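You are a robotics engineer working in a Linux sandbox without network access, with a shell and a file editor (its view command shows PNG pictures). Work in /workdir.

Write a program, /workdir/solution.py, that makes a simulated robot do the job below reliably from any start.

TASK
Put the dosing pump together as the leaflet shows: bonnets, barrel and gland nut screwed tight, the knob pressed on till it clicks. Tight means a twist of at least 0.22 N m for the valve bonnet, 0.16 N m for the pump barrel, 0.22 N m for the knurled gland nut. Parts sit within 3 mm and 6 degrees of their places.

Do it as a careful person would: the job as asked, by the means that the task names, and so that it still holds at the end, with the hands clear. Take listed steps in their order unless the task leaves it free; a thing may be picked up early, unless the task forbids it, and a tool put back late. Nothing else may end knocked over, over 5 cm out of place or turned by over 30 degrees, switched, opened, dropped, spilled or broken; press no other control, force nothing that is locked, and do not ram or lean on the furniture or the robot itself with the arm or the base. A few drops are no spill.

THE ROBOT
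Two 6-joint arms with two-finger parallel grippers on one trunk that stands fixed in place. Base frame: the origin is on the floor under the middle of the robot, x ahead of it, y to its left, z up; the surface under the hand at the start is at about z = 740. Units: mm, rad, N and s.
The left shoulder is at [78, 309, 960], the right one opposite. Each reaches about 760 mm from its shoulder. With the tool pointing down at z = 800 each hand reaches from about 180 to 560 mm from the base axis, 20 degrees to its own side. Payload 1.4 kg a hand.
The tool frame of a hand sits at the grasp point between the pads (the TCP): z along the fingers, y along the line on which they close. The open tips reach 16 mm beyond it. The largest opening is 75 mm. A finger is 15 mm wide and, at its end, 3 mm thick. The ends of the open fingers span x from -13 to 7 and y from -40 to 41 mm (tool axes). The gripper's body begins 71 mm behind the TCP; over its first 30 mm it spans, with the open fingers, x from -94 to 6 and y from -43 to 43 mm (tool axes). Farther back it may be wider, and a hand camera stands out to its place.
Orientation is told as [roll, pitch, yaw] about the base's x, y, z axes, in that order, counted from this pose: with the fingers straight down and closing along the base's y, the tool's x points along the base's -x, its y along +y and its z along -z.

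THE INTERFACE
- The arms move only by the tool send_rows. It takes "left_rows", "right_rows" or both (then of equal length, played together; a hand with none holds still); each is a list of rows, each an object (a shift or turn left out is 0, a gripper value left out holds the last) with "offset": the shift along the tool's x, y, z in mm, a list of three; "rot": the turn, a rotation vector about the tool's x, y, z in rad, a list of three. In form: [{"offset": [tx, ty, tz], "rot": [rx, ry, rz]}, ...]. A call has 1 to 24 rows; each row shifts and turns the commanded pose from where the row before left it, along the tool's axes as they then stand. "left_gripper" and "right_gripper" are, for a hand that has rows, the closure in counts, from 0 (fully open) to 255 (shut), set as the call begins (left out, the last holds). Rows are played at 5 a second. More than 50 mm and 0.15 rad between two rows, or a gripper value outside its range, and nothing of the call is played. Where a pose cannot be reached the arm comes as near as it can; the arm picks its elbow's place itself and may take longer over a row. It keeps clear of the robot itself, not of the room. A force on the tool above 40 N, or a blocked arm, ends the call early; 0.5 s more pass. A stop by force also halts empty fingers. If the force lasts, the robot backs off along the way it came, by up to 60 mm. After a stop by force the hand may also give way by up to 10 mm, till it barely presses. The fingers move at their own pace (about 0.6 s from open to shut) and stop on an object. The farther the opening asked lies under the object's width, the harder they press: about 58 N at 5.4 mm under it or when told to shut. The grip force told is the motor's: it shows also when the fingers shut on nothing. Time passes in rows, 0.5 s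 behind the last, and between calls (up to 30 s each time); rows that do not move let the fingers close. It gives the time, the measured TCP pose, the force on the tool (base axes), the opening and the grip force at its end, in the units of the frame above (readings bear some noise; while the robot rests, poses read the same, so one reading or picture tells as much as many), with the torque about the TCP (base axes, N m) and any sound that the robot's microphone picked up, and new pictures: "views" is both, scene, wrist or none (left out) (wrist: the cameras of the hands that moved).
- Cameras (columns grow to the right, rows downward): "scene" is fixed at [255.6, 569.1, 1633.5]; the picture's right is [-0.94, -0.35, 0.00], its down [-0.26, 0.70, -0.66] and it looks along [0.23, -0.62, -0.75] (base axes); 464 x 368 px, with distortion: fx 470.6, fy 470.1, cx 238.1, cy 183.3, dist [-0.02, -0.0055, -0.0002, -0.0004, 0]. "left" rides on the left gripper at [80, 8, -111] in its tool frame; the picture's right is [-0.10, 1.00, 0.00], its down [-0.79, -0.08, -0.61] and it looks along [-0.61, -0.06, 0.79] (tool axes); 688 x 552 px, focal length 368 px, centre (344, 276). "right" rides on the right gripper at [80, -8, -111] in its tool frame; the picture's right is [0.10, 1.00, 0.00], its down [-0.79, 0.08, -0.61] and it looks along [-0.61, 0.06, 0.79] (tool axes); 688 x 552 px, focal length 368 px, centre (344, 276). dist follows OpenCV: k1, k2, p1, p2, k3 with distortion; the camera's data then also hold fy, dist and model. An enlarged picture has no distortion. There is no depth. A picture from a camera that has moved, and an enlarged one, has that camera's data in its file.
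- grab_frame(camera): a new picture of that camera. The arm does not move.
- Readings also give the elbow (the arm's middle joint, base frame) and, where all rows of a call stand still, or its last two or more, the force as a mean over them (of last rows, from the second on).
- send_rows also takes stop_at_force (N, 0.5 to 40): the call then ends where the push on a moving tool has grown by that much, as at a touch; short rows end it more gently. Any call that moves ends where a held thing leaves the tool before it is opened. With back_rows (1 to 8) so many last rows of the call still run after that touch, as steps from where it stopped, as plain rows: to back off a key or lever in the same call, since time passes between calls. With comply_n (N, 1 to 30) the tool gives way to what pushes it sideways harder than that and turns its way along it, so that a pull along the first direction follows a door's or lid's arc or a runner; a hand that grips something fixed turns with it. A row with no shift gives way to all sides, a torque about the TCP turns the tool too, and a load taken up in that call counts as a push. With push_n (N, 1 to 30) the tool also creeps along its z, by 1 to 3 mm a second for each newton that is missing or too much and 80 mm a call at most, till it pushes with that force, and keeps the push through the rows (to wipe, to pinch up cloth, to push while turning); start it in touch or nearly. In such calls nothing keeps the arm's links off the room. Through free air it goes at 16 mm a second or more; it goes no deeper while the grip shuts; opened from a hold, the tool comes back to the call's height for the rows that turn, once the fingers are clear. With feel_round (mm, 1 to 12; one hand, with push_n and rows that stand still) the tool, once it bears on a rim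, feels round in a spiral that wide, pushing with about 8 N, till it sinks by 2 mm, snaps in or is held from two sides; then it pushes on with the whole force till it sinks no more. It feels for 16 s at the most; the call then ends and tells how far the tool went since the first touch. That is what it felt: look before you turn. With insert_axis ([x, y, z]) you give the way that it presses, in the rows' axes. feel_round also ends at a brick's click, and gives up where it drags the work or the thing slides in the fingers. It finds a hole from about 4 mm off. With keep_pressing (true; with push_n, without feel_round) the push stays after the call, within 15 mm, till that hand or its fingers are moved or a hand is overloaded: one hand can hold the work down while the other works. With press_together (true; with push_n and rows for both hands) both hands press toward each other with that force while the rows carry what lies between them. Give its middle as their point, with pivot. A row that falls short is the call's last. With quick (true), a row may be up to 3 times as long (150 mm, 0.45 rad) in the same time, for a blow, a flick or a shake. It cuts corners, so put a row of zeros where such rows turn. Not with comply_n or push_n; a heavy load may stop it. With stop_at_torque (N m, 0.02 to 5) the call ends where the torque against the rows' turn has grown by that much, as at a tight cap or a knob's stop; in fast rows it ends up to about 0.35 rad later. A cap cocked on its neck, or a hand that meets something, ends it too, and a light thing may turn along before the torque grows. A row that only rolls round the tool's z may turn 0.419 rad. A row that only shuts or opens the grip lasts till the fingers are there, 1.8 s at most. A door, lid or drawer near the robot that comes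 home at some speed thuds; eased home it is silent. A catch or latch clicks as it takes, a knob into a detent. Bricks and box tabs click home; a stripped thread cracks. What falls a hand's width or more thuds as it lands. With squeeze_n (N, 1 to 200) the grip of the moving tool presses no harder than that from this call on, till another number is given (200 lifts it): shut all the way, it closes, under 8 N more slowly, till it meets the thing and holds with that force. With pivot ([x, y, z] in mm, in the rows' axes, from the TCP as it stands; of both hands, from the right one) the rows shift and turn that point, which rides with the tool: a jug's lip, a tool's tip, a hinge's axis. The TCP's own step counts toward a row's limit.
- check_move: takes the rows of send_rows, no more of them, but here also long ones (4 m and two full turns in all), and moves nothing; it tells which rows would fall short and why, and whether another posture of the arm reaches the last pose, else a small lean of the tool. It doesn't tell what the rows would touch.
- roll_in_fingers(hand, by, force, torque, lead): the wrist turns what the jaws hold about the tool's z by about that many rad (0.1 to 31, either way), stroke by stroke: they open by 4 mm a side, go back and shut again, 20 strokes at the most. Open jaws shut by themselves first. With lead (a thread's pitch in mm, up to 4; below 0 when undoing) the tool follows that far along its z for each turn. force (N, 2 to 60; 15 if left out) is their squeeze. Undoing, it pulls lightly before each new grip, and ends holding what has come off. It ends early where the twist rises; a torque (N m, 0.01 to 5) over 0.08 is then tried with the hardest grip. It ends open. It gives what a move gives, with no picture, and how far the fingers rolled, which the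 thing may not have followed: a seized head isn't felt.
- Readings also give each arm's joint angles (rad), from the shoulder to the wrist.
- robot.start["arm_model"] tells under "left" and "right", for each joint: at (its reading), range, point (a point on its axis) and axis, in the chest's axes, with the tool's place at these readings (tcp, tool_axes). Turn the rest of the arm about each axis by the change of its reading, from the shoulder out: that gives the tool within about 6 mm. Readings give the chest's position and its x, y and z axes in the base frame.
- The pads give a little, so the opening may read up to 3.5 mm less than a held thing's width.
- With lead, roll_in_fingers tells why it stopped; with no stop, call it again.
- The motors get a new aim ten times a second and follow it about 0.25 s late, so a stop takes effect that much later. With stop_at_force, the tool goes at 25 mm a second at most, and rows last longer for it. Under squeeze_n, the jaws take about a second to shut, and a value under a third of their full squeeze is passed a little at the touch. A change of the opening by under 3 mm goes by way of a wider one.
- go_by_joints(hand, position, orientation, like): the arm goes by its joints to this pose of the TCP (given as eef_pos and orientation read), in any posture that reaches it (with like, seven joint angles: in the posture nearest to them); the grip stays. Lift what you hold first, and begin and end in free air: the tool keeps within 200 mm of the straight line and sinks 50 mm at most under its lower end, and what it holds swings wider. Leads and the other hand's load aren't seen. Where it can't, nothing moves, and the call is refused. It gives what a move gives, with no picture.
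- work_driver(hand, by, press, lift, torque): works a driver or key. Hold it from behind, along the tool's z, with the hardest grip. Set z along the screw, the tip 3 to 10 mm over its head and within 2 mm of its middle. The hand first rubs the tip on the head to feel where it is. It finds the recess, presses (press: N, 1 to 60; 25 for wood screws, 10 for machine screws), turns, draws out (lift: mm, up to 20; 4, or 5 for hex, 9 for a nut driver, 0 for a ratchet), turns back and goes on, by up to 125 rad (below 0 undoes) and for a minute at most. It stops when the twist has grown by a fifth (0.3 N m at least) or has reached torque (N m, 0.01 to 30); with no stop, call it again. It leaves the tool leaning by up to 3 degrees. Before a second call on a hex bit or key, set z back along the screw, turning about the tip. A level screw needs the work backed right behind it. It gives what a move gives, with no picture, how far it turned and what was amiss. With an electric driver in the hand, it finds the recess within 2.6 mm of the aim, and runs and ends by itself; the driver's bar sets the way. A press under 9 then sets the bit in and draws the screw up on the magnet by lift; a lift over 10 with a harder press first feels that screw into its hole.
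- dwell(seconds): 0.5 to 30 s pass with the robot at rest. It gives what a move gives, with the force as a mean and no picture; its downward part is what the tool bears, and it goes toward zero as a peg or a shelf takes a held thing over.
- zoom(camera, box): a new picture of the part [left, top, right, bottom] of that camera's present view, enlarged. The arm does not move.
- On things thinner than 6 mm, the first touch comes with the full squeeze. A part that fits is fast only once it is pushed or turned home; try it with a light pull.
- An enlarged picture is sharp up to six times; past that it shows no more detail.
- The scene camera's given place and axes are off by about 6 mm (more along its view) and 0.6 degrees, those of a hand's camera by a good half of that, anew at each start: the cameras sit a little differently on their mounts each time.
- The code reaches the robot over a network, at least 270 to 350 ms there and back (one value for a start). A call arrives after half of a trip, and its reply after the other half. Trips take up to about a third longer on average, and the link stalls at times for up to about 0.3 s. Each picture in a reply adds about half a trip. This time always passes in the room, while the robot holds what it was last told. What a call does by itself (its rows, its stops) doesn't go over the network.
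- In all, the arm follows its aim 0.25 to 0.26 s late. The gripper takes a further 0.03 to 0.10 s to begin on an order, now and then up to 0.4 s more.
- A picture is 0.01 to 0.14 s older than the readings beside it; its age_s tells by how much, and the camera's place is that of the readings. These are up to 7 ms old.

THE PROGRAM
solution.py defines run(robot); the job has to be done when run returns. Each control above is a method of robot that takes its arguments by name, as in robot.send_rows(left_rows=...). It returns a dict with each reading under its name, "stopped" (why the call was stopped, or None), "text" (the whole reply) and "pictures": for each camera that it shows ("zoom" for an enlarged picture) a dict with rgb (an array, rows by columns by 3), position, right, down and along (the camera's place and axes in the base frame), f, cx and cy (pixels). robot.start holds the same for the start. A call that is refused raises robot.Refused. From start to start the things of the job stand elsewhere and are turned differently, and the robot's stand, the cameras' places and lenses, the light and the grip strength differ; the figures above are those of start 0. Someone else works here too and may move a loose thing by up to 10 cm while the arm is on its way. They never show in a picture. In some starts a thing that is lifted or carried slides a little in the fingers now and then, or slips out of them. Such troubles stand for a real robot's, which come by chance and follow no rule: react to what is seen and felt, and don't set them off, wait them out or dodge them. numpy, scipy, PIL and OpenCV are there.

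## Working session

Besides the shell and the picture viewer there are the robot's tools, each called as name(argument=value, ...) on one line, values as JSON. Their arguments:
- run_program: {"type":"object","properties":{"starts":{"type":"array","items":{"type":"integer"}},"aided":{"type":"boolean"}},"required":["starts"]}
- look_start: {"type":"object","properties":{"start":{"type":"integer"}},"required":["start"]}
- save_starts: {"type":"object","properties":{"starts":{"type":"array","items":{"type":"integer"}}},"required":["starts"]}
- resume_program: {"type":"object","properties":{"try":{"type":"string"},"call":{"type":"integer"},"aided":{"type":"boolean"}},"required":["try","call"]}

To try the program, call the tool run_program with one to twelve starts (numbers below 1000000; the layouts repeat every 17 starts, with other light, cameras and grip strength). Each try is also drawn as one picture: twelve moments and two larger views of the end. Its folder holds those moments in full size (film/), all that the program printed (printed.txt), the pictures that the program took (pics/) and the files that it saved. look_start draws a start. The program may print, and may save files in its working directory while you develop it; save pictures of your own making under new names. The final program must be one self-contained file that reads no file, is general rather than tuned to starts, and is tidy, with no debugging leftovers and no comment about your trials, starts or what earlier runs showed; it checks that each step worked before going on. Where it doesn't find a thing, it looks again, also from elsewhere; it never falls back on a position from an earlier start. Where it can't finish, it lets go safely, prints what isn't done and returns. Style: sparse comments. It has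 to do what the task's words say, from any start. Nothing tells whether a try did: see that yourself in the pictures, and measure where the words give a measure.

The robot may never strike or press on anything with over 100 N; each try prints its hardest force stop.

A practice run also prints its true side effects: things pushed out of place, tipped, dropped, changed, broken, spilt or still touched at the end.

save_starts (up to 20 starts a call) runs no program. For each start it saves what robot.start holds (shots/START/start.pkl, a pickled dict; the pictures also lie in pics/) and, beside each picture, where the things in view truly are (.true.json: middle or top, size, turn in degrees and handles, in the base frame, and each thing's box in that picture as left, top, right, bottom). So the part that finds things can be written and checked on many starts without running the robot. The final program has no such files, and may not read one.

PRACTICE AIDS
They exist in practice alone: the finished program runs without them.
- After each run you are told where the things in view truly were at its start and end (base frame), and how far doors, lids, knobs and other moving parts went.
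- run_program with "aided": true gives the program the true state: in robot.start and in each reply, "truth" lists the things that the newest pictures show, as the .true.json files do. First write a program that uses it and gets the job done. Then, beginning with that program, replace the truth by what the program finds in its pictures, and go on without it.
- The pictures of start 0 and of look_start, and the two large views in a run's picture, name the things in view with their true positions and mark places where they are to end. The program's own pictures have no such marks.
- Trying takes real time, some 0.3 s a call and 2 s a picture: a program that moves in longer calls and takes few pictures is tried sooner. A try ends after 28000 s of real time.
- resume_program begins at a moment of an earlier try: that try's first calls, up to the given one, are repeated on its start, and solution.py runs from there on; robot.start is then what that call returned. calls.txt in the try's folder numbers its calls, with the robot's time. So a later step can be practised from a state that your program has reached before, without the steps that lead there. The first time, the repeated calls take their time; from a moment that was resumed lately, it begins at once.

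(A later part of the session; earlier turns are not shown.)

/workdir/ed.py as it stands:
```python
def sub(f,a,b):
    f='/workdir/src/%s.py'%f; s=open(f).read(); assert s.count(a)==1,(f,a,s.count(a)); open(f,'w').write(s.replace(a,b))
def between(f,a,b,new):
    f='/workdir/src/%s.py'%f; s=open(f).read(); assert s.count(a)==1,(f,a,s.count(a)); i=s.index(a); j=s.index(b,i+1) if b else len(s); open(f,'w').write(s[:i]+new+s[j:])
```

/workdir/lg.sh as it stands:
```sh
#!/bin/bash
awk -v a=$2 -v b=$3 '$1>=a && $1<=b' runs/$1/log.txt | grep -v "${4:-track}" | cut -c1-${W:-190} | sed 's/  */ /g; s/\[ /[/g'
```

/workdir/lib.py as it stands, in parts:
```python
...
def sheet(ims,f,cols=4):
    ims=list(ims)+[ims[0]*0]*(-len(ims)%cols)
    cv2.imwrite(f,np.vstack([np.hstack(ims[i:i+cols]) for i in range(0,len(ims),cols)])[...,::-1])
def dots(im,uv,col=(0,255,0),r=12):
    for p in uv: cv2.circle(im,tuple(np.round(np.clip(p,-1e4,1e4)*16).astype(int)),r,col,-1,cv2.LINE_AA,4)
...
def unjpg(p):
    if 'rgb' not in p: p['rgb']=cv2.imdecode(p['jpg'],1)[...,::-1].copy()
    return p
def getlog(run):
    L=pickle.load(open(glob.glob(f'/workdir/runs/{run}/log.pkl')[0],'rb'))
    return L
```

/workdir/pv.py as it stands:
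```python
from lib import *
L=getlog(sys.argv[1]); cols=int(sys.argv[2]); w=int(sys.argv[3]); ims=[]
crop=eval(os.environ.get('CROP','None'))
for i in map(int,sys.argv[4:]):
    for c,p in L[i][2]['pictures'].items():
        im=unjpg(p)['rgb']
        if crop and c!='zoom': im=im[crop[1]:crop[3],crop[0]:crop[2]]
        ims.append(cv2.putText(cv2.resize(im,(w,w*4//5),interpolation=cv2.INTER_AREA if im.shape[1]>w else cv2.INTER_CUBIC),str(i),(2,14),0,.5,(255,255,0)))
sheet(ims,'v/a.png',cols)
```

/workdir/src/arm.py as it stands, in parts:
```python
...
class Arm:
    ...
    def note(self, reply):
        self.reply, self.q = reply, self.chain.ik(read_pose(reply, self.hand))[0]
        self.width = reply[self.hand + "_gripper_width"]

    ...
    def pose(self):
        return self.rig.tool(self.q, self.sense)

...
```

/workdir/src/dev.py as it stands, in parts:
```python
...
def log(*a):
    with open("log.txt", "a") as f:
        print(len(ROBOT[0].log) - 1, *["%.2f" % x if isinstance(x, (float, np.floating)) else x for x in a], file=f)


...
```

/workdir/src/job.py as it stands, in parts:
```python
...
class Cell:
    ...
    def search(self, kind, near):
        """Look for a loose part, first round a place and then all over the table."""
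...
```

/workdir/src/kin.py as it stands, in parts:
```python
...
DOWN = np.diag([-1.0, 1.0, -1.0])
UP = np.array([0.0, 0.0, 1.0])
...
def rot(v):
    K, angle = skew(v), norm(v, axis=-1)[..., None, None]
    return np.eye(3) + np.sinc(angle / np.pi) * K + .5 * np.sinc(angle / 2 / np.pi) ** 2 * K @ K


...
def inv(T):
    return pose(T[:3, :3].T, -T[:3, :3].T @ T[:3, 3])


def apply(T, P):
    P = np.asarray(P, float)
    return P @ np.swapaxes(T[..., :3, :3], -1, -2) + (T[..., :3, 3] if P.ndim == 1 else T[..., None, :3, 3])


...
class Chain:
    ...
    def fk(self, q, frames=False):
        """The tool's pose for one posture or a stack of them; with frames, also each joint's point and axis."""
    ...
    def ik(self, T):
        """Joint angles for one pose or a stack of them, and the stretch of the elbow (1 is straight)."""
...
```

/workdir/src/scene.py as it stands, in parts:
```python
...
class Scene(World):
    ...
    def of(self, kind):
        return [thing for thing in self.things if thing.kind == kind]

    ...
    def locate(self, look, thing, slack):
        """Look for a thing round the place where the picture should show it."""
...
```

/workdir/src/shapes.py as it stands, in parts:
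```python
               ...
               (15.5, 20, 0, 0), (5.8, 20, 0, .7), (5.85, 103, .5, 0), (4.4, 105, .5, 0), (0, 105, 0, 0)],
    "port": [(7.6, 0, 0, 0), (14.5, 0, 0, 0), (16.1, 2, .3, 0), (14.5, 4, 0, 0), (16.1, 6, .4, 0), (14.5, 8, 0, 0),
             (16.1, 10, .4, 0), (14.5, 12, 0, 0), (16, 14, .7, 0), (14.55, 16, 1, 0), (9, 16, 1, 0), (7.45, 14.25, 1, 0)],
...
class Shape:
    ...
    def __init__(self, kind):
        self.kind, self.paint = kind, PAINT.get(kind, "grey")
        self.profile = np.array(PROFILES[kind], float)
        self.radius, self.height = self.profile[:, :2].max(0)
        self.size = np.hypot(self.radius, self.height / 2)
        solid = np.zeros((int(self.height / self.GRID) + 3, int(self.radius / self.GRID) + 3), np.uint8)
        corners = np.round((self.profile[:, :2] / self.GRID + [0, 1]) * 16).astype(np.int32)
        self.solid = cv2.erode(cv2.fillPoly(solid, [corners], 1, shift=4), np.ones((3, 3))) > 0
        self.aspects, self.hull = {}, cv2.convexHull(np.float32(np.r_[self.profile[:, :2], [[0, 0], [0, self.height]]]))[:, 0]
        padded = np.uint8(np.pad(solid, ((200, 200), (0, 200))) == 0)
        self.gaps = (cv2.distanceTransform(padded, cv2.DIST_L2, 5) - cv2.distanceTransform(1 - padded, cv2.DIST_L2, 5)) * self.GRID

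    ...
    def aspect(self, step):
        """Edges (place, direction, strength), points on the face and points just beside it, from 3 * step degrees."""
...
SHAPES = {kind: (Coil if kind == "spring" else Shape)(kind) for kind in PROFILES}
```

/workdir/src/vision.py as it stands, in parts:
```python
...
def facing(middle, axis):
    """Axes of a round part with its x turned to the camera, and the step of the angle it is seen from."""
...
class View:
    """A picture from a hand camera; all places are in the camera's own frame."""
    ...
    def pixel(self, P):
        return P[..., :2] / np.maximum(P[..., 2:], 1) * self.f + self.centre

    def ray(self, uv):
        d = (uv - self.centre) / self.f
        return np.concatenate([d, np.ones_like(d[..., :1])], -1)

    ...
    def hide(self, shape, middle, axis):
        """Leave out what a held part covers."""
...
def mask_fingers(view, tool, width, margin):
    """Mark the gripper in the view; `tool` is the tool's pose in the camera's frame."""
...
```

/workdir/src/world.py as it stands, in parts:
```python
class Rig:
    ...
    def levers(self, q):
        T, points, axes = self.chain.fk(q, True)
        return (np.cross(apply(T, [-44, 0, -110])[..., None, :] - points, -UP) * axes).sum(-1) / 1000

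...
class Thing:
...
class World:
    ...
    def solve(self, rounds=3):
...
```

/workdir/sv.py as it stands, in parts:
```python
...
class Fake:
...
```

```bash
cd /workdir; for s in 4 7 12; do echo == $s; grep "press\|take knob" runs/020_start$s/log.txt | sed 's/  */ /g; s/\[ /[/g; s/.t: [0-9.]*.//' | cut -c1-150 | head -9; done; grep -h "heard" runs/020_*/calls.txt | head; python - <<'E'
from lib import *
for s in (0,2,4,7,11,12):
    L=getlog('020_start%d'%s)
    print(s,[(i,l[7:]) for i,(n,kw,e) in enumerate(L) for l in e['text'].split('\n') if l.startswith('heard')])
E
```

```text
== 4
430 take knob [324.05 343.11 751.31] 1.25 left [15. 114.29 0. ]
442 press 6 [482.17 244.82 925.08] [0.2, -0.4, 6.1] [([485.0, 250.0, 916.0], -168.0, 2)] []
443 press 14 [484.18 244.7 914.43] [-1.5, -0.5, 12.7] [([487.0, 250.0, 907.0], -168.0, 3)] [, 'heard: snap']
444 press 22 [485.78 244.96 912.7 ] [-4.2, -0.9, 21.5] [([489.0, 250.0, 907.0], -169.0, 2)] []
445 press 28 [485.8 245.3 910.36] [-8.1, 1.2, 27.4] [([489.0, 250.0, 906.0], -169.0, 2)] []
448 take knob [485.63 244.16 912. ] 0.09 left [25. -7.46 0. ]
459 press 6 [477.22 244.57 921.97] [0.1, 0.0, 4.8] [([485.0, 249.0, 907.0], -169.0, 0)] [, 'stops so far: 1, the hardest at 40 N']
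460 press 14 [480.44 243.58 920.68] [-1.6, 0.9, 13.4] [([488.0, 248.0, 907.0], -169.0, 2)] [, 'stops so far: 1, the hardest at 40 N']
461 press 22 [481.93 243.57 918.98] [-7.2, 0.8, 21.2] [([489.0, 248.0, 907.0], -170.0, 3)] [, 'stops so far: 1, the hardest at 40 N']
== 7
439 take knob [608.61 -17.93 749.64] 1.39 right [40. 27.22 0. ]
464 press 6 [479.88 95.98 924.5 ] [-0.2, 1.3, 5.1] [([489.0, 105.0, 917.0], -128.0, 2)] []
465 press 14 [481.37 98.38 922.62] [-4.6, -2.9, 11.9] [([491.0, 107.0, 917.0], -128.0, 5)] []
466 press 22 [491.88 107.31 890.82] [-4.7, -4.4, 15.1] [([502.0, 118.0, 887.0], -128.0, 3)] []
477 press 6 [475.52 92.05 912.53] [-2.4, -3.3, 7.4] [([486.0, 102.0, 906.0], -125.0, 2)] [, 'heard: snap', 'stops so far: 1']
478 press 14 [475.95 92.17 910.94] [-7.2, -9.0, 12.9] [([486.0, 102.0, 906.0], -125.0, 2)] [, 'stops so far: 1']
479 press 22 [477.31 93.6 908.7 ] [-15.8, -15.7, 19.0] [([487.0, 102.0, 906.0], -125.0, 2)] [, 'stops so far: 1']
488 press 6 [476.6 92.33 913.08] [-3.8, -3.0, 8.3] [([486.0, 101.0, 906.0], -124.0, 1)] [, 'heard: snap', 'stops so far: 2, the hardest at 42 N']
489 press 14 [477.11 93.33 911.78] [-9.1, -7.5, 13.6] [([487.0, 102.0, 906.0], -125.0, 0)] [, 'stops so far: 2, the hardest at 42 N']
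== 12
551 take knob [540.04 -154.27 750.71] 0.85 right [30. 21.89 0. ]
562 press 6 [477.68 1.84 917.5 ] [-0.1, -0.1, 5.1] [([484.0, 0.0, 907.0], 115.0, 1)] [, 'heard: snap']
563 press 14 [477.36 2.28 915.77] [-3.8, -3.0, 12.5] [([484.0, 0.0, 907.0], 114.0, 1)] []
564 press 22 [477.65 2.93 913.93] [-7.4, -6.5, 20.5] [([485.0, 1.0, 907.0], 113.0, 0)] []
565 press 28 [478.05 3.39 908.39] [-13.0, -9.1, 26.0] [([486.0, 2.0, 907.0], 113.0, 1)] []
0 []
2 [(174, 'thud, thud')]
4 [(443, 'snap')]
7 [(477, 'snap'), (485, 'pop'), (488, 'snap'), (505, 'pop'), (510, 'snap')]
11 [(379, 'snap')]
12 [(562, 'snap')]
```

View /workdir/runs/020_start11/film.png

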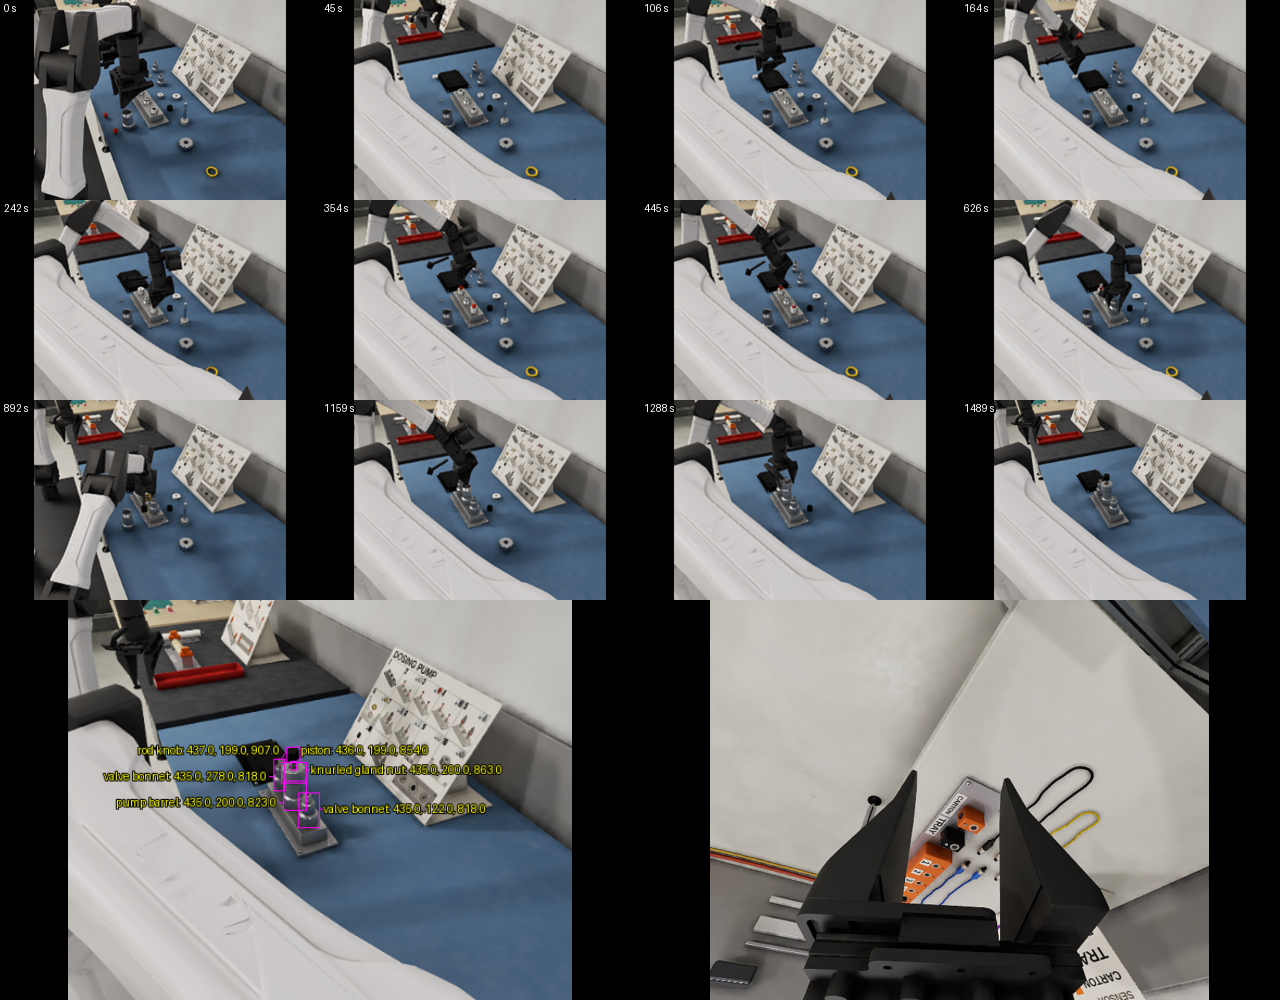

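```bash
cd /workdir; cat > tr.py <<'E'
from lib import *
L=getlog(sys.argv[1]); last={}
for i,(n,kw,e) in enumerate(L):
    if len(sys.argv)>3 and not int(sys.argv[3])<=i<=int(sys.argv[4]): continue
    T=[(tuple(int(x) for x in t['centre']),t['tilt']) for t in e.get('truth') or [] if sys.argv[2] in t['name']]
    new=[t for t in T if t not in last]; last.update(dict.fromkeys(T))
    if new: print(i,new,end='; ')
print()
E
./lg.sh 020_start0 46 76 'track\|CHECK\|fetch\|gate\|seen'| head -20; python tr.py 020_start0 poppet; echo; ./lg.sh 020_start2 151 178 'track\|CHECK\|gate\|seen'| head -20;  python tr.py 020_start2 bonnet 152 180; python pv.py 020_start0 3 420 53 57 64
```

```text
46 reading [-1.61 -0.52 1.48]
48 left seat True [0.08 -0.46 -0.61] [481.79 82.6 786.89] [([484.0, 78.0, 796.0], -41.0, 0)]
48 take poppet [380.51 86.43 754.89] 0.35 right [20. 50.37 0. ]
53 TROUBLE the poppet isn't where it was
55 SEARCH poppet [380.5 86.49 750. ]
61 take poppet [330.11 10.28 755. ] 0.18 left [35. -47. 0.]
64 TROUBLE the poppet isn't where it was
66 SEARCH poppet [330.04 10.25 750. ]
69 take poppet [328.83 8.26 754.99] 0.44 right [30. 48.96 0. ]
74 TROUBLE the poppet isn't where it was
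76 SEARCH poppet [328.84 8.22 750. ]
0 [((384, 81, 755), 0)]; 12 [((442, 279, 758), 0)]; 52 [((330, -3, 750), 90)]; 

151 screwed 730.40 True True [536.19 125. 784.01] [([535.0, 128.0, 818.0], 147.0, 0)]
151 fetch bonnet 9.43 5.12 1
151 take bonnet [680.26 13.45 774.41] 3.88 right [55. 46.82 0. ]
158 down [1.74 -0.44 5.7 ]
158 TROUBLE the fingers don't get round the bonnet
160 fetch bonnet 10.15 5.54 1
160 take bonnet [680.25 13.46 774.4 ] 4.60 right [55. 46.82 0. ]
164 down [-2.09 -0.85 -2.99]
165 shut 28.40 49.90
169 load bonnet 0.64 [-1.42 0.21 1.45] [-0.03 -0.12 0.05]
169 hover [-9.67 -11.61 -13.09] [55.75 55.04]
173 reading [-0.62 -0.56 -1.52]
176 left bonnet False [0. -0. -0.] [294.38 44.44 740. ] [([365.0, 47.0, 18.0], -95.0, 104)]
176 fetch bonnet 0.27 inf 30
176 take bonnet [294.38 44.44 774.55] 0.13 right [30. 55.77 0. ]
178 MOVED bonnet [294.38 44.44 774.55] [614.79 76.57 774.52]
178 TROUBLE the bonnet isn't where it was
152 [((535, 128, 818), 0), ((680, 16, 775), 0)]; 165 [((681, 17, 775), 0)]; 166 [((675, 14, 775), 2)]; 167 [((286, 42, 793), 10)]; 168 [((283, 36, 785), 12)]; 169 [((288, 40, 775), 7)]; 170 [((289, 41, 786), 9)]; 171 [((293, 43, 785), 6)]; 172 [((294, 49, 778), 1)]; 173 [((294, 47, 773), 1)]; 174 [((363, 45, 28), 132)]; 175 [((365, 47, 18), 104)]; 
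```

View /workdir/v/a.png

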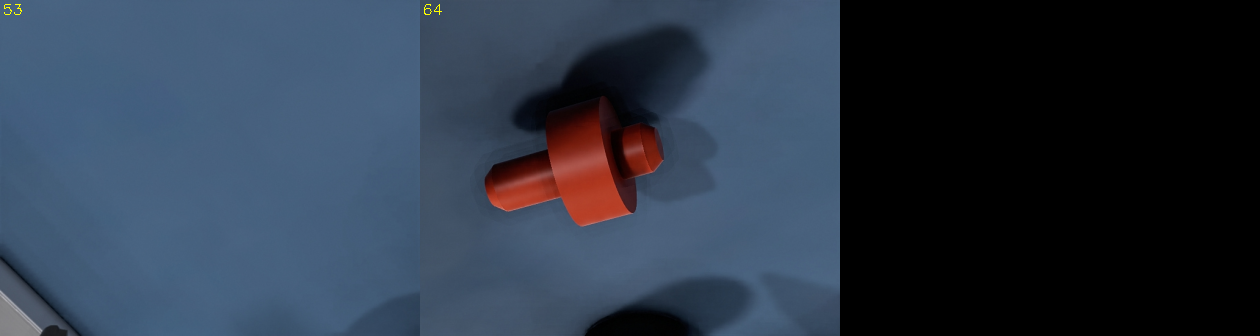

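```bash
cd /workdir; export OMP_NUM_THREADS=1; cat > jt.py <<'E'
from sv import *
def cmds(L):
    rb=Fake(L); sc=Scene(); arms={h:Arm(rb,sc,h) for h in('left','right')}; cmd={}
    for i,(n,kw,e) in enumerate(L):
        if n=='go_by_joints': cmd[kw['hand']]=pose(Rotation.from_euler('xyz',kw['orientation']).as_matrix()@DOWN,kw['position'])
        for h,a in arms.items():
            q0=a.q
            if h+'_eef_pos' in e: a.note(e)
            if h+'_rows' in kw:
                if e['stopped'] or 'out of reach' in e['text'] or 'push_n' in kw: cmd.pop(h,None)
                if h in cmd:
                    Q=[cmd[h]]
                    for r in kw[h+'_rows']: cmd[h]=cmd[h]@pose(rot(np.array(r.get('rot',[0,0,0.]))),r.get('offset',[0,0,0])); Q.append(cmd[h])
                    yield i,h,a,a.chain.ik(np.array(Q))[0],q0,a.q,kw,e
if __name__=='__main__':
    L=getlog(sys.argv[1]); lo,hi=int(sys.argv[2]),int(sys.argv[3])
    for i,h,a,Q,q0,q,kw,e in cmds(L):
        if lo<=i<=hi: print(i,len(Q)-1,'moved',np.degrees(q-q0).round(1),'cmd-q',np.degrees(Q[-1]-q).round(2),e[h+'_ft_force'])
E
cat > an10.py <<'E'
from jt import *
rows=[]
for run in sys.argv[1:]:
    L=getlog(run); D={d['i']:d for d in pickle.load(open(f'runs/{run}/dumps.pkl','rb'))}
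    for i,h,a,Q,q0,q,kw,e in cmds(L):
        if i in D and i>22 and len(Q)>=14 and 'squeeze_n' not in kw:
            last=Q[-4]-Q[-9]; T,P,A=a.chain.fk(q,True)
            if np.abs(np.degrees(last)).max()>4 or np.abs(Q[-1]-Q[-4]).max()>1e-6 or np.abs(Q[-1]-Q[-5]).max()<1e-6: continue
            load=D[i]['load']; lev=(np.cross(apply(T,load[1] if load else [0,0,9])-P,-UP)*A).sum(-1)/1000
            J=np.c_[np.cross(A,T[:3,3]-P)/1000,A]
            rows.append(dict(run=run,h=h,lag=np.degrees(Q[-1]-q),s=np.sign(last)*(np.abs(np.degrees(last))>.1),lev=lev,hand=a.rig.levers(q),kind=load[0] if load else '',q=q,tau=J@np.r_[e[h+'_mean force'],e[h+'_wrist_torque']]))
pickle.dump(rows,open('data/lags.pkl','wb')); print(len(rows))
E
python an10.py 020_start{0,2,4,7,11,12} 019_start{0,2,4,11} 018_start{0,2,11,12}; cat > an11.py <<'E'
from lib import *
R=pickle.load(open('data/lags.pkl','rb')); g=lambda k:np.array([r[k] for r in R])
lag,s,lev,hand,kind,tau=map(g,('lag','s','lev','hand','kind','tau')); arm=np.array([r['run'].split('start')[1]+r['h'][0] for r in R])
print('Nm/deg',[(round(np.polyfit(lag[:,j],tau[:,j],1)[0],3),round(np.corrcoef(lag[:,j],tau[:,j])[0,1],2)) for j in range(6)])
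K=['bonnet','barrel','nut','piston']
for j in range(6):
    ok=s[:,j]!=0
    X=np.c_[s[:,j],s[:,j]*np.abs(hand[:,j]),hand[:,j],np.ones(len(s)),np.array([(kind==k)*lev[:,j] for k in K]).T][ok]; y=lag[ok,j]
    w=np.ones(len(y))
    for _ in range(5): b=np.linalg.solve(X.T@(X*w[:,None])+1e-4*np.eye(8),X.T@(w*y)); r=y-X@b; w=1/(1+(r/.4)**2)
    print(j,ok.sum(),b,'old %.2f new %.2f'%(np.median(np.abs(y-s[ok,j]*[.37,1.2,.7,.72,.68,.62][j])),np.median(np.abs(r))),'per arm',np.array([np.median((r*s[ok,j])[arm[ok]==a]) for a in np.unique(arm[ok])]))
E
python an11.py
```

```text
374
Nm/deg [(np.float64(-0.197), np.float64(-0.62)), (np.float64(-0.134), np.float64(-0.26)), (np.float64(-0.37), np.float64(-0.71)), (np.float64(0.283), np.float64(0.61)), (np.float64(0.026), np.float64(0.35)), (np.float64(-0.032), np.float64(-0.55))]
0 366 [ 0.4   0.    0.   -0.03  0.    0.    0.    0.  ] old 0.11 new 0.11 per arm [-0.02 -0.06 -0.01 -0.01 -0.07 -0.07  0.12 -0.06 -0.06 -0.04 -0.09  0.04]
1 369 [ 3.42 -4.26  6.46 -3.19 -0.64 -1.49 -2.15 -0.49] old 0.26 new 0.20 per arm [ 0.13 -0.08  0.   -0.19 -0.09 -0.02  0.   -0.1   0.02 -0.04  0.07 -0.45]
2 366 [-0.25  4.03 -3.88  1.04 -1.43 -1.28 -0.8   0.1 ] old 0.33 new 0.28 per arm [-0.05  0.26  0.12  0.12 -0.02  0.25  0.09 -0.13 -0.13  0.13 -0.14 -0.46]
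3 373 [  0.66   1.78   2.19  -0.3   -9.87 -10.85 -10.29  -8.25] old 0.35 new 0.30 per arm [-0.11  0.21 -0.05 -0.04  0.06  0.12 -0.03 -0.    0.11  0.04 -0.01 -0.45]
4 371 [  0.62   9.96   0.97   0.02  -8.08 -13.2   -8.76  -5.54] old 0.13 new 0.11 per arm [ 0.04  0.05 -0.02  0.12 -0.13  0.03 -0.02  0.05 -0.09 -0.08 -0.02  0.07]
5 371 [  0.61  -1.6   -0.98  -0.02   2.38 -11.69  24.04   1.24] old 0.14 new 0.13 per arm [-0.02 -0.01 -0.02 -0.16  0.02  0.07  0.08 -0.1  -0.03  0.17  0.05 -0.37]
```

```bash
cd /workdir; W=150 ./lg.sh 020_start7 223 312 'track\|CHECK\|fetch\|shut\|turn\|STOP' | head -48; python tr.py 020_start7 ring 224 320;
```

```text
223 screwed 728.17 True True [479.89 174.26 782.87] [([485.0, 178.0, 818.0], -39.0, 0)]
223 take ring [418.15 -265. 745.15] 1.38 right [35. -19.4 0. ]
228 down [0.86 0.52 -0.11]
232 load ring 0.74 [0.14 0.07 0.09] [-0.04 0.73 0.03]
232 hover [-1.29 -4.61 -6.5 ] [23.33 35.24]
234 gate [0.8 1.74 1.78] [-0.06 0.12 -0. 0.38 0.06 0.27]
236 gate [0.94 1.16 -1.47] [-0.04 -0.36 0.27 0.25 -0.09 0.04]
237 reading [0.64 1.22 2.59]
238 load ring 0.74 [0.32 -0.07 -0.46] [-0.09 -0.23 0.06]
238 seen [0.08 0.79 0.15] [-0.6, -0.2, 4.4] [([485.0, 101.0, 798.0], 41.0, 1)]
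240 left ring True [0.58 0.92 0.96] [480.15 96.64 794.96] [([485.0, 100.0, 798.0], 40.0, 0)]
240 take barrel [563.63 -110.96 779.85] 0.17 right [35. 20.58 0. ]
244 down [4.34 0.64 5.81]
244 TROUBLE the fingers don't get round the barrel
246 take barrel [563.69 -111.06 779.77] 1.17 right [35. 20.57 0. ]
249 down [-0.03 -1.18 4.8 ]
249 TROUBLE the fingers don't get round the barrel
251 take barrel [563.72 -111.1 779.72] 0.26 right [45. 20.57 0. ]
255 down [1.58 -0.91 1.08]
259 load barrel 0.61 [-0.7 0.12 0.7 ] [-1.89 0.13 1.99]
259 hover [-13.19 -3.3 -10.56] [43.36 47.8 ]
261 gate [-1.32 -3.4 -8.41] [0.1 -0.81 0.03 -0.29 -0.11 0.13]
263 gate [-5.7 -7.53 -7.34] [-0.04 -0.14 -0.06 -1.89 -0.52 0. ]
265 gate [-5.05 -7.19 -6.85] [0.03 -0.16 -0.2 -1.58 -0.36 0.08]
267 gate [-3.57 -5.24 -4.64] [-0.04 -0.04 -0.35 -0.91 -0.51 -0.11]
268 reading [-1.43 -3.34 9.72]
268 seen [-1.43 -3.34 9.72] [-4.0, -3.1, 5.3] [([482.0, 96.0, 840.0], 131.0, 1)]
271 load barrel 0.65 [0.02 0.01 -0.4 ] [0.05 -0.07 -0.05]
271 hover [-6.44 -13.57 -14.06] [43.35 47.74]
273 gate [-3.32 -1.93 -1.32] [-0.17 0.16 -0.68 -0.13 -0.32 -0.16]
275 gate [-2.05 -2.42 -3.83] [-0.04 -0.39 0.3 -0.93 -0.25 -0. ]
277 gate [-2.42 -2.81 -4. ] [0.22 -0.2 -0.09 -0.58 0.52 0.16]
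279 gate [-1.08 -1.4 -2.55] [0.13 -0.26 0.21 -0.53 0.28 0.1 ]
280 reading [1.56 2.17 11.32]
280 seen [1.56 2.17 11.32] [-2.3, -2.1, 5.7] [([485.0, 101.0, 841.0], 131.0, 2)]
283 load barrel 0.42 [-0.05 -0.05 1. ] [-0.42 0.87 0.48]
284 load barrel 0.38 [1.44 -0.03 -2.2 ] [2.36 0.08 -2.45]
284 hover [-11.91 -7.31 -10.06] [43.35 47.74]
286 gate [-2.87 -2.54 -5.86] [-0. -0.52 -0.13 -0.49 -0.1 -0.28]
288 gate [-2.28 -2.03 -5.95] [0.03 -0.4 -0.32 -0.03 0.12 0.03]
290 gate [-2.83 -2.36 -6.44] [0.05 -0.4 -0.35 -0.1 0.2 0.01]
292 gate [-2.36 -2.29 -6.35] [-0.05 -0.55 0.01 -0.42 -0.2 -0.12]
293 reading [1.02 0.53 8.05]
293 seen [1.02 0.53 8.05] [-2.3, -2.2, 4.8] [([483.0, 99.0, 838.0], 131.0, 6)]
294 TROUBLE the barrel doesn't go in
297 load barrel 0.38 [1.16 -0.14 -1.53] [-0.25 -1.09 0.29]
298 load barrel 0.35 [1.61 -0.64 -1.45] [-1.01 0.08 1.14]
298 hover [-5.85 -13.41 -10.86] [43.36 47.74]
224 [((484, 177, 822), 0), ((486, 21, 822), 0), ((424, -260, 744), 0)]; 230 [((422, -261, 765), 0)]; 231 [((481, 99, 830), 6)]; 232 [((483, 95, 807), 3)]; 233 [((479, 99, 812), 5)]; 234 [((485, 101, 806), 1)]; 235 [((479, 98, 808), 5)]; 236 [((485, 100, 803), 1)]; 237 [((485, 101, 798), 1)]; 239 [((485, 100, 798), 0)]; 259 [((485, 101, 799), 4)]; 260 [((486, 100, 798), 1)]; 261 [((485, 99, 798), 0)]; 262 [((484, 99, 799), 5)]; 263 [((476, 88, 796), 41)]; 264 [((476, 87, 796), 41)]; 265 [((477, 87, 795), 42)]; 267 [((477, 87, 796), 41)]; 268 [((479, 87, 796), 40)]; 269 [((478, 86, 796), 41)]; 270 [((475, 87, 795), 41)]; 271 [((475, 87, 796), 42)]; 273 [((475, 86, 796), 42)]; 274 [((474, 88, 796), 41)]; 275 [((475, 89, 796), 41)]; 278 [((473, 88, 796), 41)]; 279 [((474, 89, 796), 41)]; 280 [((475, 90, 796), 41)]; 281 [((474, 90, 796), 41)]; 282 [((472, 89, 796), 40)]; 283 [((471, 88, 795), 40)];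 285 [((471, 87, 795), 39)]; 286 [((472, 88, 795), 40)]; 287 [((472, 88, 796), 40)]; 289 [((473, 89, 796), 41)]; 295 [((466, 83, 794), 36)]; 296 [((466, 82, 794), 36)]; 297 [((464, 80, 794), 33)]; 300 [((464, 80, 793), 32)]; 301 [((383, 83, 745), 4)]; 302 [((384, 82, 744), 0)]; 
```

```bash
cd /workdir; W=130 ./lg.sh 020_start12 362 412 'track\|CHECK\|fetch\|shut\|turn\|STOP\|down' | head -30; python tr.py 020_start12 piston 366 400; python tr.py 020_start4 piston 300 330;  python - <<'E'
from lib import *
for r,a,b in (('020_start12',366,410),('020_start4',304,330)):
    L=getlog(r); print([(i,list(L[i][2]['pictures'])[0][0]) for i in range(a,b) if L[i][2]['pictures']])
E
```

```text
363 reading [0.14 0.73 5.95]
363 seen [0.14 0.73 5.95] [0.1, 0.4, 0.2] [([485.0, 1.0, 858.0], -172.0, 0)]
366 load piston 0.77 [0.09 -0.02 -0.18] [0.05 -0.06 -0.04]
366 hover [-3.01 -3.72 -11.08] [35.81 34.62]
368 gate [-0.9 0.3 0.8] [-0.02 0.28 -0.3 0.11 0.17 0.01]
370 reading [0.55 0.48 3.75]
371 load piston 0.27 [2.28 -0.15 -2.5 ] [-0.17 0.23 0.12]
371 seen [0.29 0.7 3.6 ] [1.0, -0.7, 0.5] [([486.0, 1.0, 856.0], -172.0, 1)]
374 left piston False [-0. -0. -0.] [480.66 3.43 800. ] [([481.0, -2.0, 853.0], -172.0, 5)]
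374 take bush [627.58 -9.72 746.65] 3.39 right [40. 52.09 0. ]
381 load bush 0.71 [0.37 0.17 -0.53] [0.12 -0.37 -0.1 ]
381 hover [-1.71 2.61 -0.35] [35.82 40.54]
382 gate [-0.27 0.18 0.08] [0.03 0.27 -0.55 0.56 0.2 0.01]
384 reading [26.73 16.17 41.54]
384 seen [26.73 16.17 41.54] [-1.0, -0.5, 7.4] [([513.0, 17.0, 907.0], -17.0, 5)]
387 load bush 0.73 [0.3 -0.12 -0.34] [-2.67 0.39 2.43]
387 hover [-0.92 0.67 -0.54] [35.82 43.84]
388 gate [-0.11 1.85 -1.98] [-0.12 -0.4 0.31 -0.05 0.16 -0.03]
390 gate [0.97 0.38 0.63] [0.04 -0.17 0.26 -0.05 0.09 0.09]
392 reading [0.43 -0. 0.97]
392 seen [0.43 -0. 0.97] [-0.6, 1.1, -0.2] [([486.0, 0.0, 865.0], -17.0, 0)]
395 left bush False [-0. -0. 0.] [480.66 3.43 856.3 ] [([486.0, 0.0, 863.0], -17.0, 0)]
395 take nut [451.86 -222.41 752.6 ] 0.48 right [30. 11.21 0. ]
402 load nut 0.74 [-0.12 0.04 0.07] [-0.19 0.12 0.11]
402 hover [-4.7 -0.99 -14.25] [35.82 29.87]
404 gate [-0.18 -0.8 -0.37] [0.11 0.08 -0.19 0.03 0.19 0.08]
406 reading [1.14 1.21 5.77]
406 seen [1.14 1.21 5.77] [-0.3, 0.3, 0.4] [([486.0, 1.0, 875.0], -86.0, 1)]
409 load nut 0.73 [-0.03 -0. 0.05] [-0.02 0.05 0.01]
409 hover [-1.53 -2.16 -14.9 ] [35.79 29.89]
366 [((485, -2, 916), 4)]; 367 [((484, 1, 934), 5)]; 368 [((485, 1, 919), 2)]; 369 [((485, 0, 909), 1)]; 370 [((486, 1, 856), 1)]; 372 [((481, -2, 853), 5)]; 384 [((489, 3, 854), 6)]; 385 [((488, 2, 853), 5)]; 392 [((486, 0, 854), 2)]; 
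300 [((314, 128, 792), 0)]; 301 [((313, 129, 815), 0)]; 302 [((489, 254, 946), 7)]; 303 [((486, 254, 923), 4)]; 304 [((486, 251, 919), 2)]; 305 [((485, 250, 908), 0)]; 306 [((485, 249, 855), 0)]; 308 [((481, 250, 853), 5)]; 320 [((490, 250, 853), 7)]; 321 [((489, 249, 853), 5)]; 
[(366, 'r'), (371, 'r'), (373, 'r'), (374, 'z'), (376, 'r'), (381, 'r'), (387, 'r'), (394, 'r'), (395, 'z'), (397, 'r'), (402, 'r'), (409, 'r')]
[(307, 'l'), (309, 'l'), (310, 'z'), (312, 'l'), (317, 'l'), (323, 'l')]
```

```bash
cd /workdir; export OMP_NUM_THREADS=1; cat > an12.py <<'E'
from jt import *
import re
for run in sys.argv[1:]:
    L=getlog(run); I=[int(l.split()[0]) for l in open(f'runs/{run}/log.txt') if ' reading ' in l and float(re.findall(r'[-\d.]+',l)[-1])>7.5][:3]
    C={i:(h,a,Q,q,e) for i,h,a,Q,q0,q,kw,e in cmds(L)}
    for i in I:
        if i not in C: continue
        j=max(k for k in C if k<i and np.abs(C[k][2][-1]-C[k][2][-3]).max()<1e-6) if len(C[i][2])>3 else None
        h,a,Q,q,e=C[i]; _,_,Q0,q0,e0=C[j]; T,P,A=a.chain.fk(q,True); J=np.c_[np.cross(A,T[:3,3]-P)/1000,A]
        W=lambda e:np.r_[e[h+'_mean force'],e[h+'_wrist_torque']]
        print(run,i,'dlag',np.degrees(Q[-1]-q-Q0[-1]+q0),'tau',J@(W(e)-W(e0)),'dF',(W(e)-W(e0))[:3])
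E
python an12.py 020_start7 020_start12 020_start4 018_start2 018_start0 018_start11 | sed 's/  */ /g'; python ov.py 020_start12 300 4 373:piston 381:piston 381:load 402:bush
```

```text
Traceback (most recent call last):
  File "/workdir/an12.py", line 8, in <module>
    j=max(k for k in C if k<i and np.abs(C[k][2][-1]-C[k][2][-3]).max()<1e-6) if len(C[i][2])>3 else None
      ~~~^^^^^^^^^^^^^^^^^^^^^^^^^^^^^^^^^^^^^^^^^^^^^^^^^^^^^^^^^^^^^^^^^^^^
  File "/workdir/an12.py", line 8, in <genexpr>
    j=max(k for k in C if k<i and np.abs(C[k][2][-1]-C[k][2][-3]).max()<1e-6) if len(C[i][2])>3 else None
                                                     ~~~~~~~^^^^
IndexError: index -3 is out of bounds for axis 0 with size 2
```

View /workdir/v/a.png

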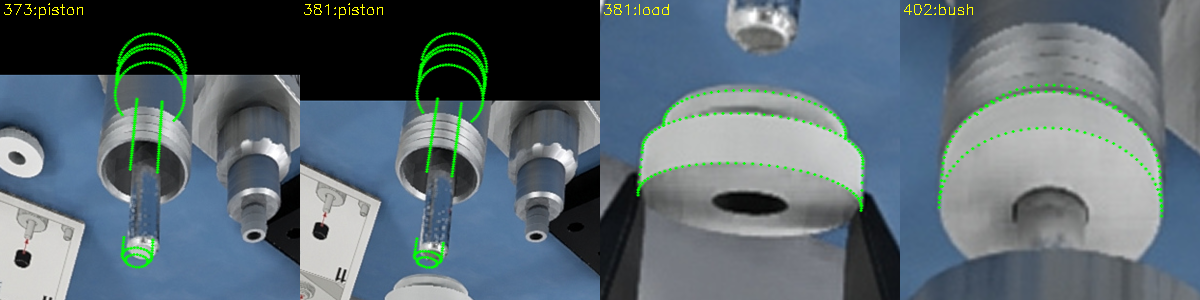

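```bash
cd /workdir; export OMP_NUM_THREADS=1; sed -i 's/for k in C if k<i and np.abs/for k in C if k<i and len(C[k][2])>3 and np.abs/' an12.py; python an12.py 020_start7 020_start12 020_start4 018_start2 018_start0 018_start11 | sed 's/  */ /g'
python - <<'E'
from ed import *
sub('shapes','int(self.height / self.GRID) + 3, int(self.radius / self.GRID) + 3)','int(self.height / self.GRID) + 4, int(self.radius / self.GRID) + 4)')
sub('shapes','''        self.solid = cv2.erode(cv2.fillPoly(solid, [corners], 1, shift=4), np.ones((3, 3))) > 0''','''        self.solid = cv2.erode(cv2.fillPoly(solid, [corners], 1, shift=4), np.ones((3, 5))) > 0''')
sub('shapes','''    "port": [''','''    "rod": [(0, 0, 0, 0), (5.85, 0, 0, .7), (5.85, 14, 1, 0), (4.4, 16, 1, 0), (0, 16, 0, 0)],
    "port": [''')
E
cat > t10.py <<'E'
import os; os.environ['MODS']='kin shapes vision coil world scene'
from lib import *
from types import SimpleNamespace as NS
ims=[]
for a in sys.argv[1:]:
    run,*I=a.split(':'); L=getlog(run); D={d['i']:d for d in pickle.load(open(f'runs/{run}/dumps.pkl','rb'))}
    for i in map(int,I):
        d=D[i]; p=unjpg(list(L[i][2]['pictures'].values())[0]); C=d['C']; sc=Scene()
        sc.things=[Thing(sc,SHAPES[k],m,ax,None,1) for k,m,ax,_ in d['things'] if k!='piston']
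        v=View(p['rgb'],p['f'],np.array([p['cx'],p['cy']])-.5,np.ones(p['rgb'].shape[:2],np.uint8),d['table']); v.free&=mask_fingers(v,inv(d['M']),d['width'],1.2)
        if d['load']: k,m,ax=d['load']; v.hide(SHAPES[k],apply(inv(d['M']),m),ax@d['M'][:3,:3])
        b=sc.of('barrel')[0].middle; rod=Thing(sc,SHAPES['rod'],np.r_[b[:2],898.5],UP,None,1)
        s=sc.locate(NS(camera=C,view=v),rod,13)
        if s is None: print(run,i,None); continue
        m=apply(C,s.middle); ray=m-C[:3,3]; m=m+ray*(898.5-m[2])/ray[2]
        tr=[t for t in L[i-(L[i][0]=='zoom')][2]['truth'] if t['name']=='piston']; tb=[t for t in L[i-(L[i][0]=='zoom')][2]['truth'] if 'barrel' in t['name']]
        print(run,i,round(s.score,2),(m-b)[:2],tr and tb and (np.array(tr[0]['centre'])-tb[0]['centre'])[:2]*2,C[:3,:3]@s.axis)
        axes,step=facing(s.middle,s.axis); E=s.shape.aspect(int(step))[0]; uv=v.pixel((E[:,:3]-[0,0,8])@axes.T+s.middle)
        mid=(uv.min(0)+uv.max(0))/2; k=150/2/(np.ptp(uv,axis=0).max()*.9)
        im=cv2.warpAffine(p['rgb'],np.float32([[k,0,75-k*mid[0]],[0,k,75-k*mid[1]]]),(150,150),flags=cv2.INTER_CUBIC); dots(im,(uv-mid)*k+75,r=10); ims.append(im)
sheet(ims,'v/a.png',8)
E
python - <<'E'
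import re
for s in (4,7,11,12):
    print(s,[l.split()[0]+l.split()[2][0] for l in open(f'/workdir/runs/020_start{s}/log.txt') if re.search(r'left piston|load bush|load knob',l)][:9])
E
```

```text
020_start7 268 dlag [ 0.08 1.72 0.45 -2.47 -0.2 0.12] tau [ 0.08 -1.81 0.02 0.5 -0.02 -0.04] dF [-3.85 -3.57 4.48]
020_start7 280 dlag [-0.08 1.25 0.3 -0.47 -0.15 -0.06] tau [-0.22 -2.91 -1.1 -0.03 0.09 -0.05] dF [-2.31 -2.78 6.31]
020_start7 293 dlag [-0.08 1.05 0.09 -0.47 -0.25 0.42] tau [ 0.18 -3.15 -1.26 -0.12 -0.06 -0.06] dF [-2.74 -2.35 6.69]
020_start12 384 dlag [ 0.34 1.85 2.41 4.21 0.27 -0. ] tau [-0.12 -3.52 -2.32 -0.73 -0.01 0.01] dF [-0.86 -0.9 6.96]
020_start12 427 dlag [-0. 2.79 1.01 -0.84 -0.05 -0.17] tau [-0.06 0.16 1.03 0.91 0.02 0.02] dF [-3.26 -2.36 0.32]
020_start12 433 dlag [-0.04 3.63 -0.61 0.22 0.02 0.13] tau [ 0.08 0.05 0.86 0.78 -0.02 -0. ] dF [-3.03 -1.95 0.42]
020_start4 320 dlag [0.13 6.48 2.32 2.38 0.28 0.31] tau [ 0.25 -6.11 -3.37 0.1 -0.03 0. ] dF [-4.85 0.03 14.94]
018_start2 69 dlag [ 0.04 1.4 0.72 -1.79 0.07 0.26] tau [-0.01 -2.03 -0.22 0.36 0.01 0.03] dF [-4.23 1.48 5.54]
018_start2 90 dlag [-0.09 1.13 1.16 -1.91 -0.31 -0.14] tau [-0.21 -2.46 -0.64 0.19 0.09 -0.04] dF [-3.61 1.76 6.33]
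018_start0 43 dlag [ 0.02 1.27 0.2 -0.93 0.43 0.15] tau [-0.05 -1.87 -0.7 0.19 0.01 -0.01] dF [-1.56 0.96 4.58]
018_start0 47 dlag [ 0.02 0.92 0.97 -1.69 0.09 0.28] tau [-0.14 -1.75 -0.59 0.26 0.06 -0. ] dF [-1.56 1.12 4.38]
018_start0 51 dlag [ 0.06 1. 0.76 -1.37 0.26 -0.02] tau [ 0.01 -1.81 -0.58 0.28 -0.02 -0.03] dF [-1.87 1.03 4.53]
4 ['293p', '310p', '317b', '323b', '438k', '441k', '455k', '472k', '492k']
7 ['377p', '384b', '449k', '463k', '470k', '483k', '494k', '499k', '506k']
11 ['300p', '307b', '374k']
12 ['374p', '381b', '387b', '559k']
```

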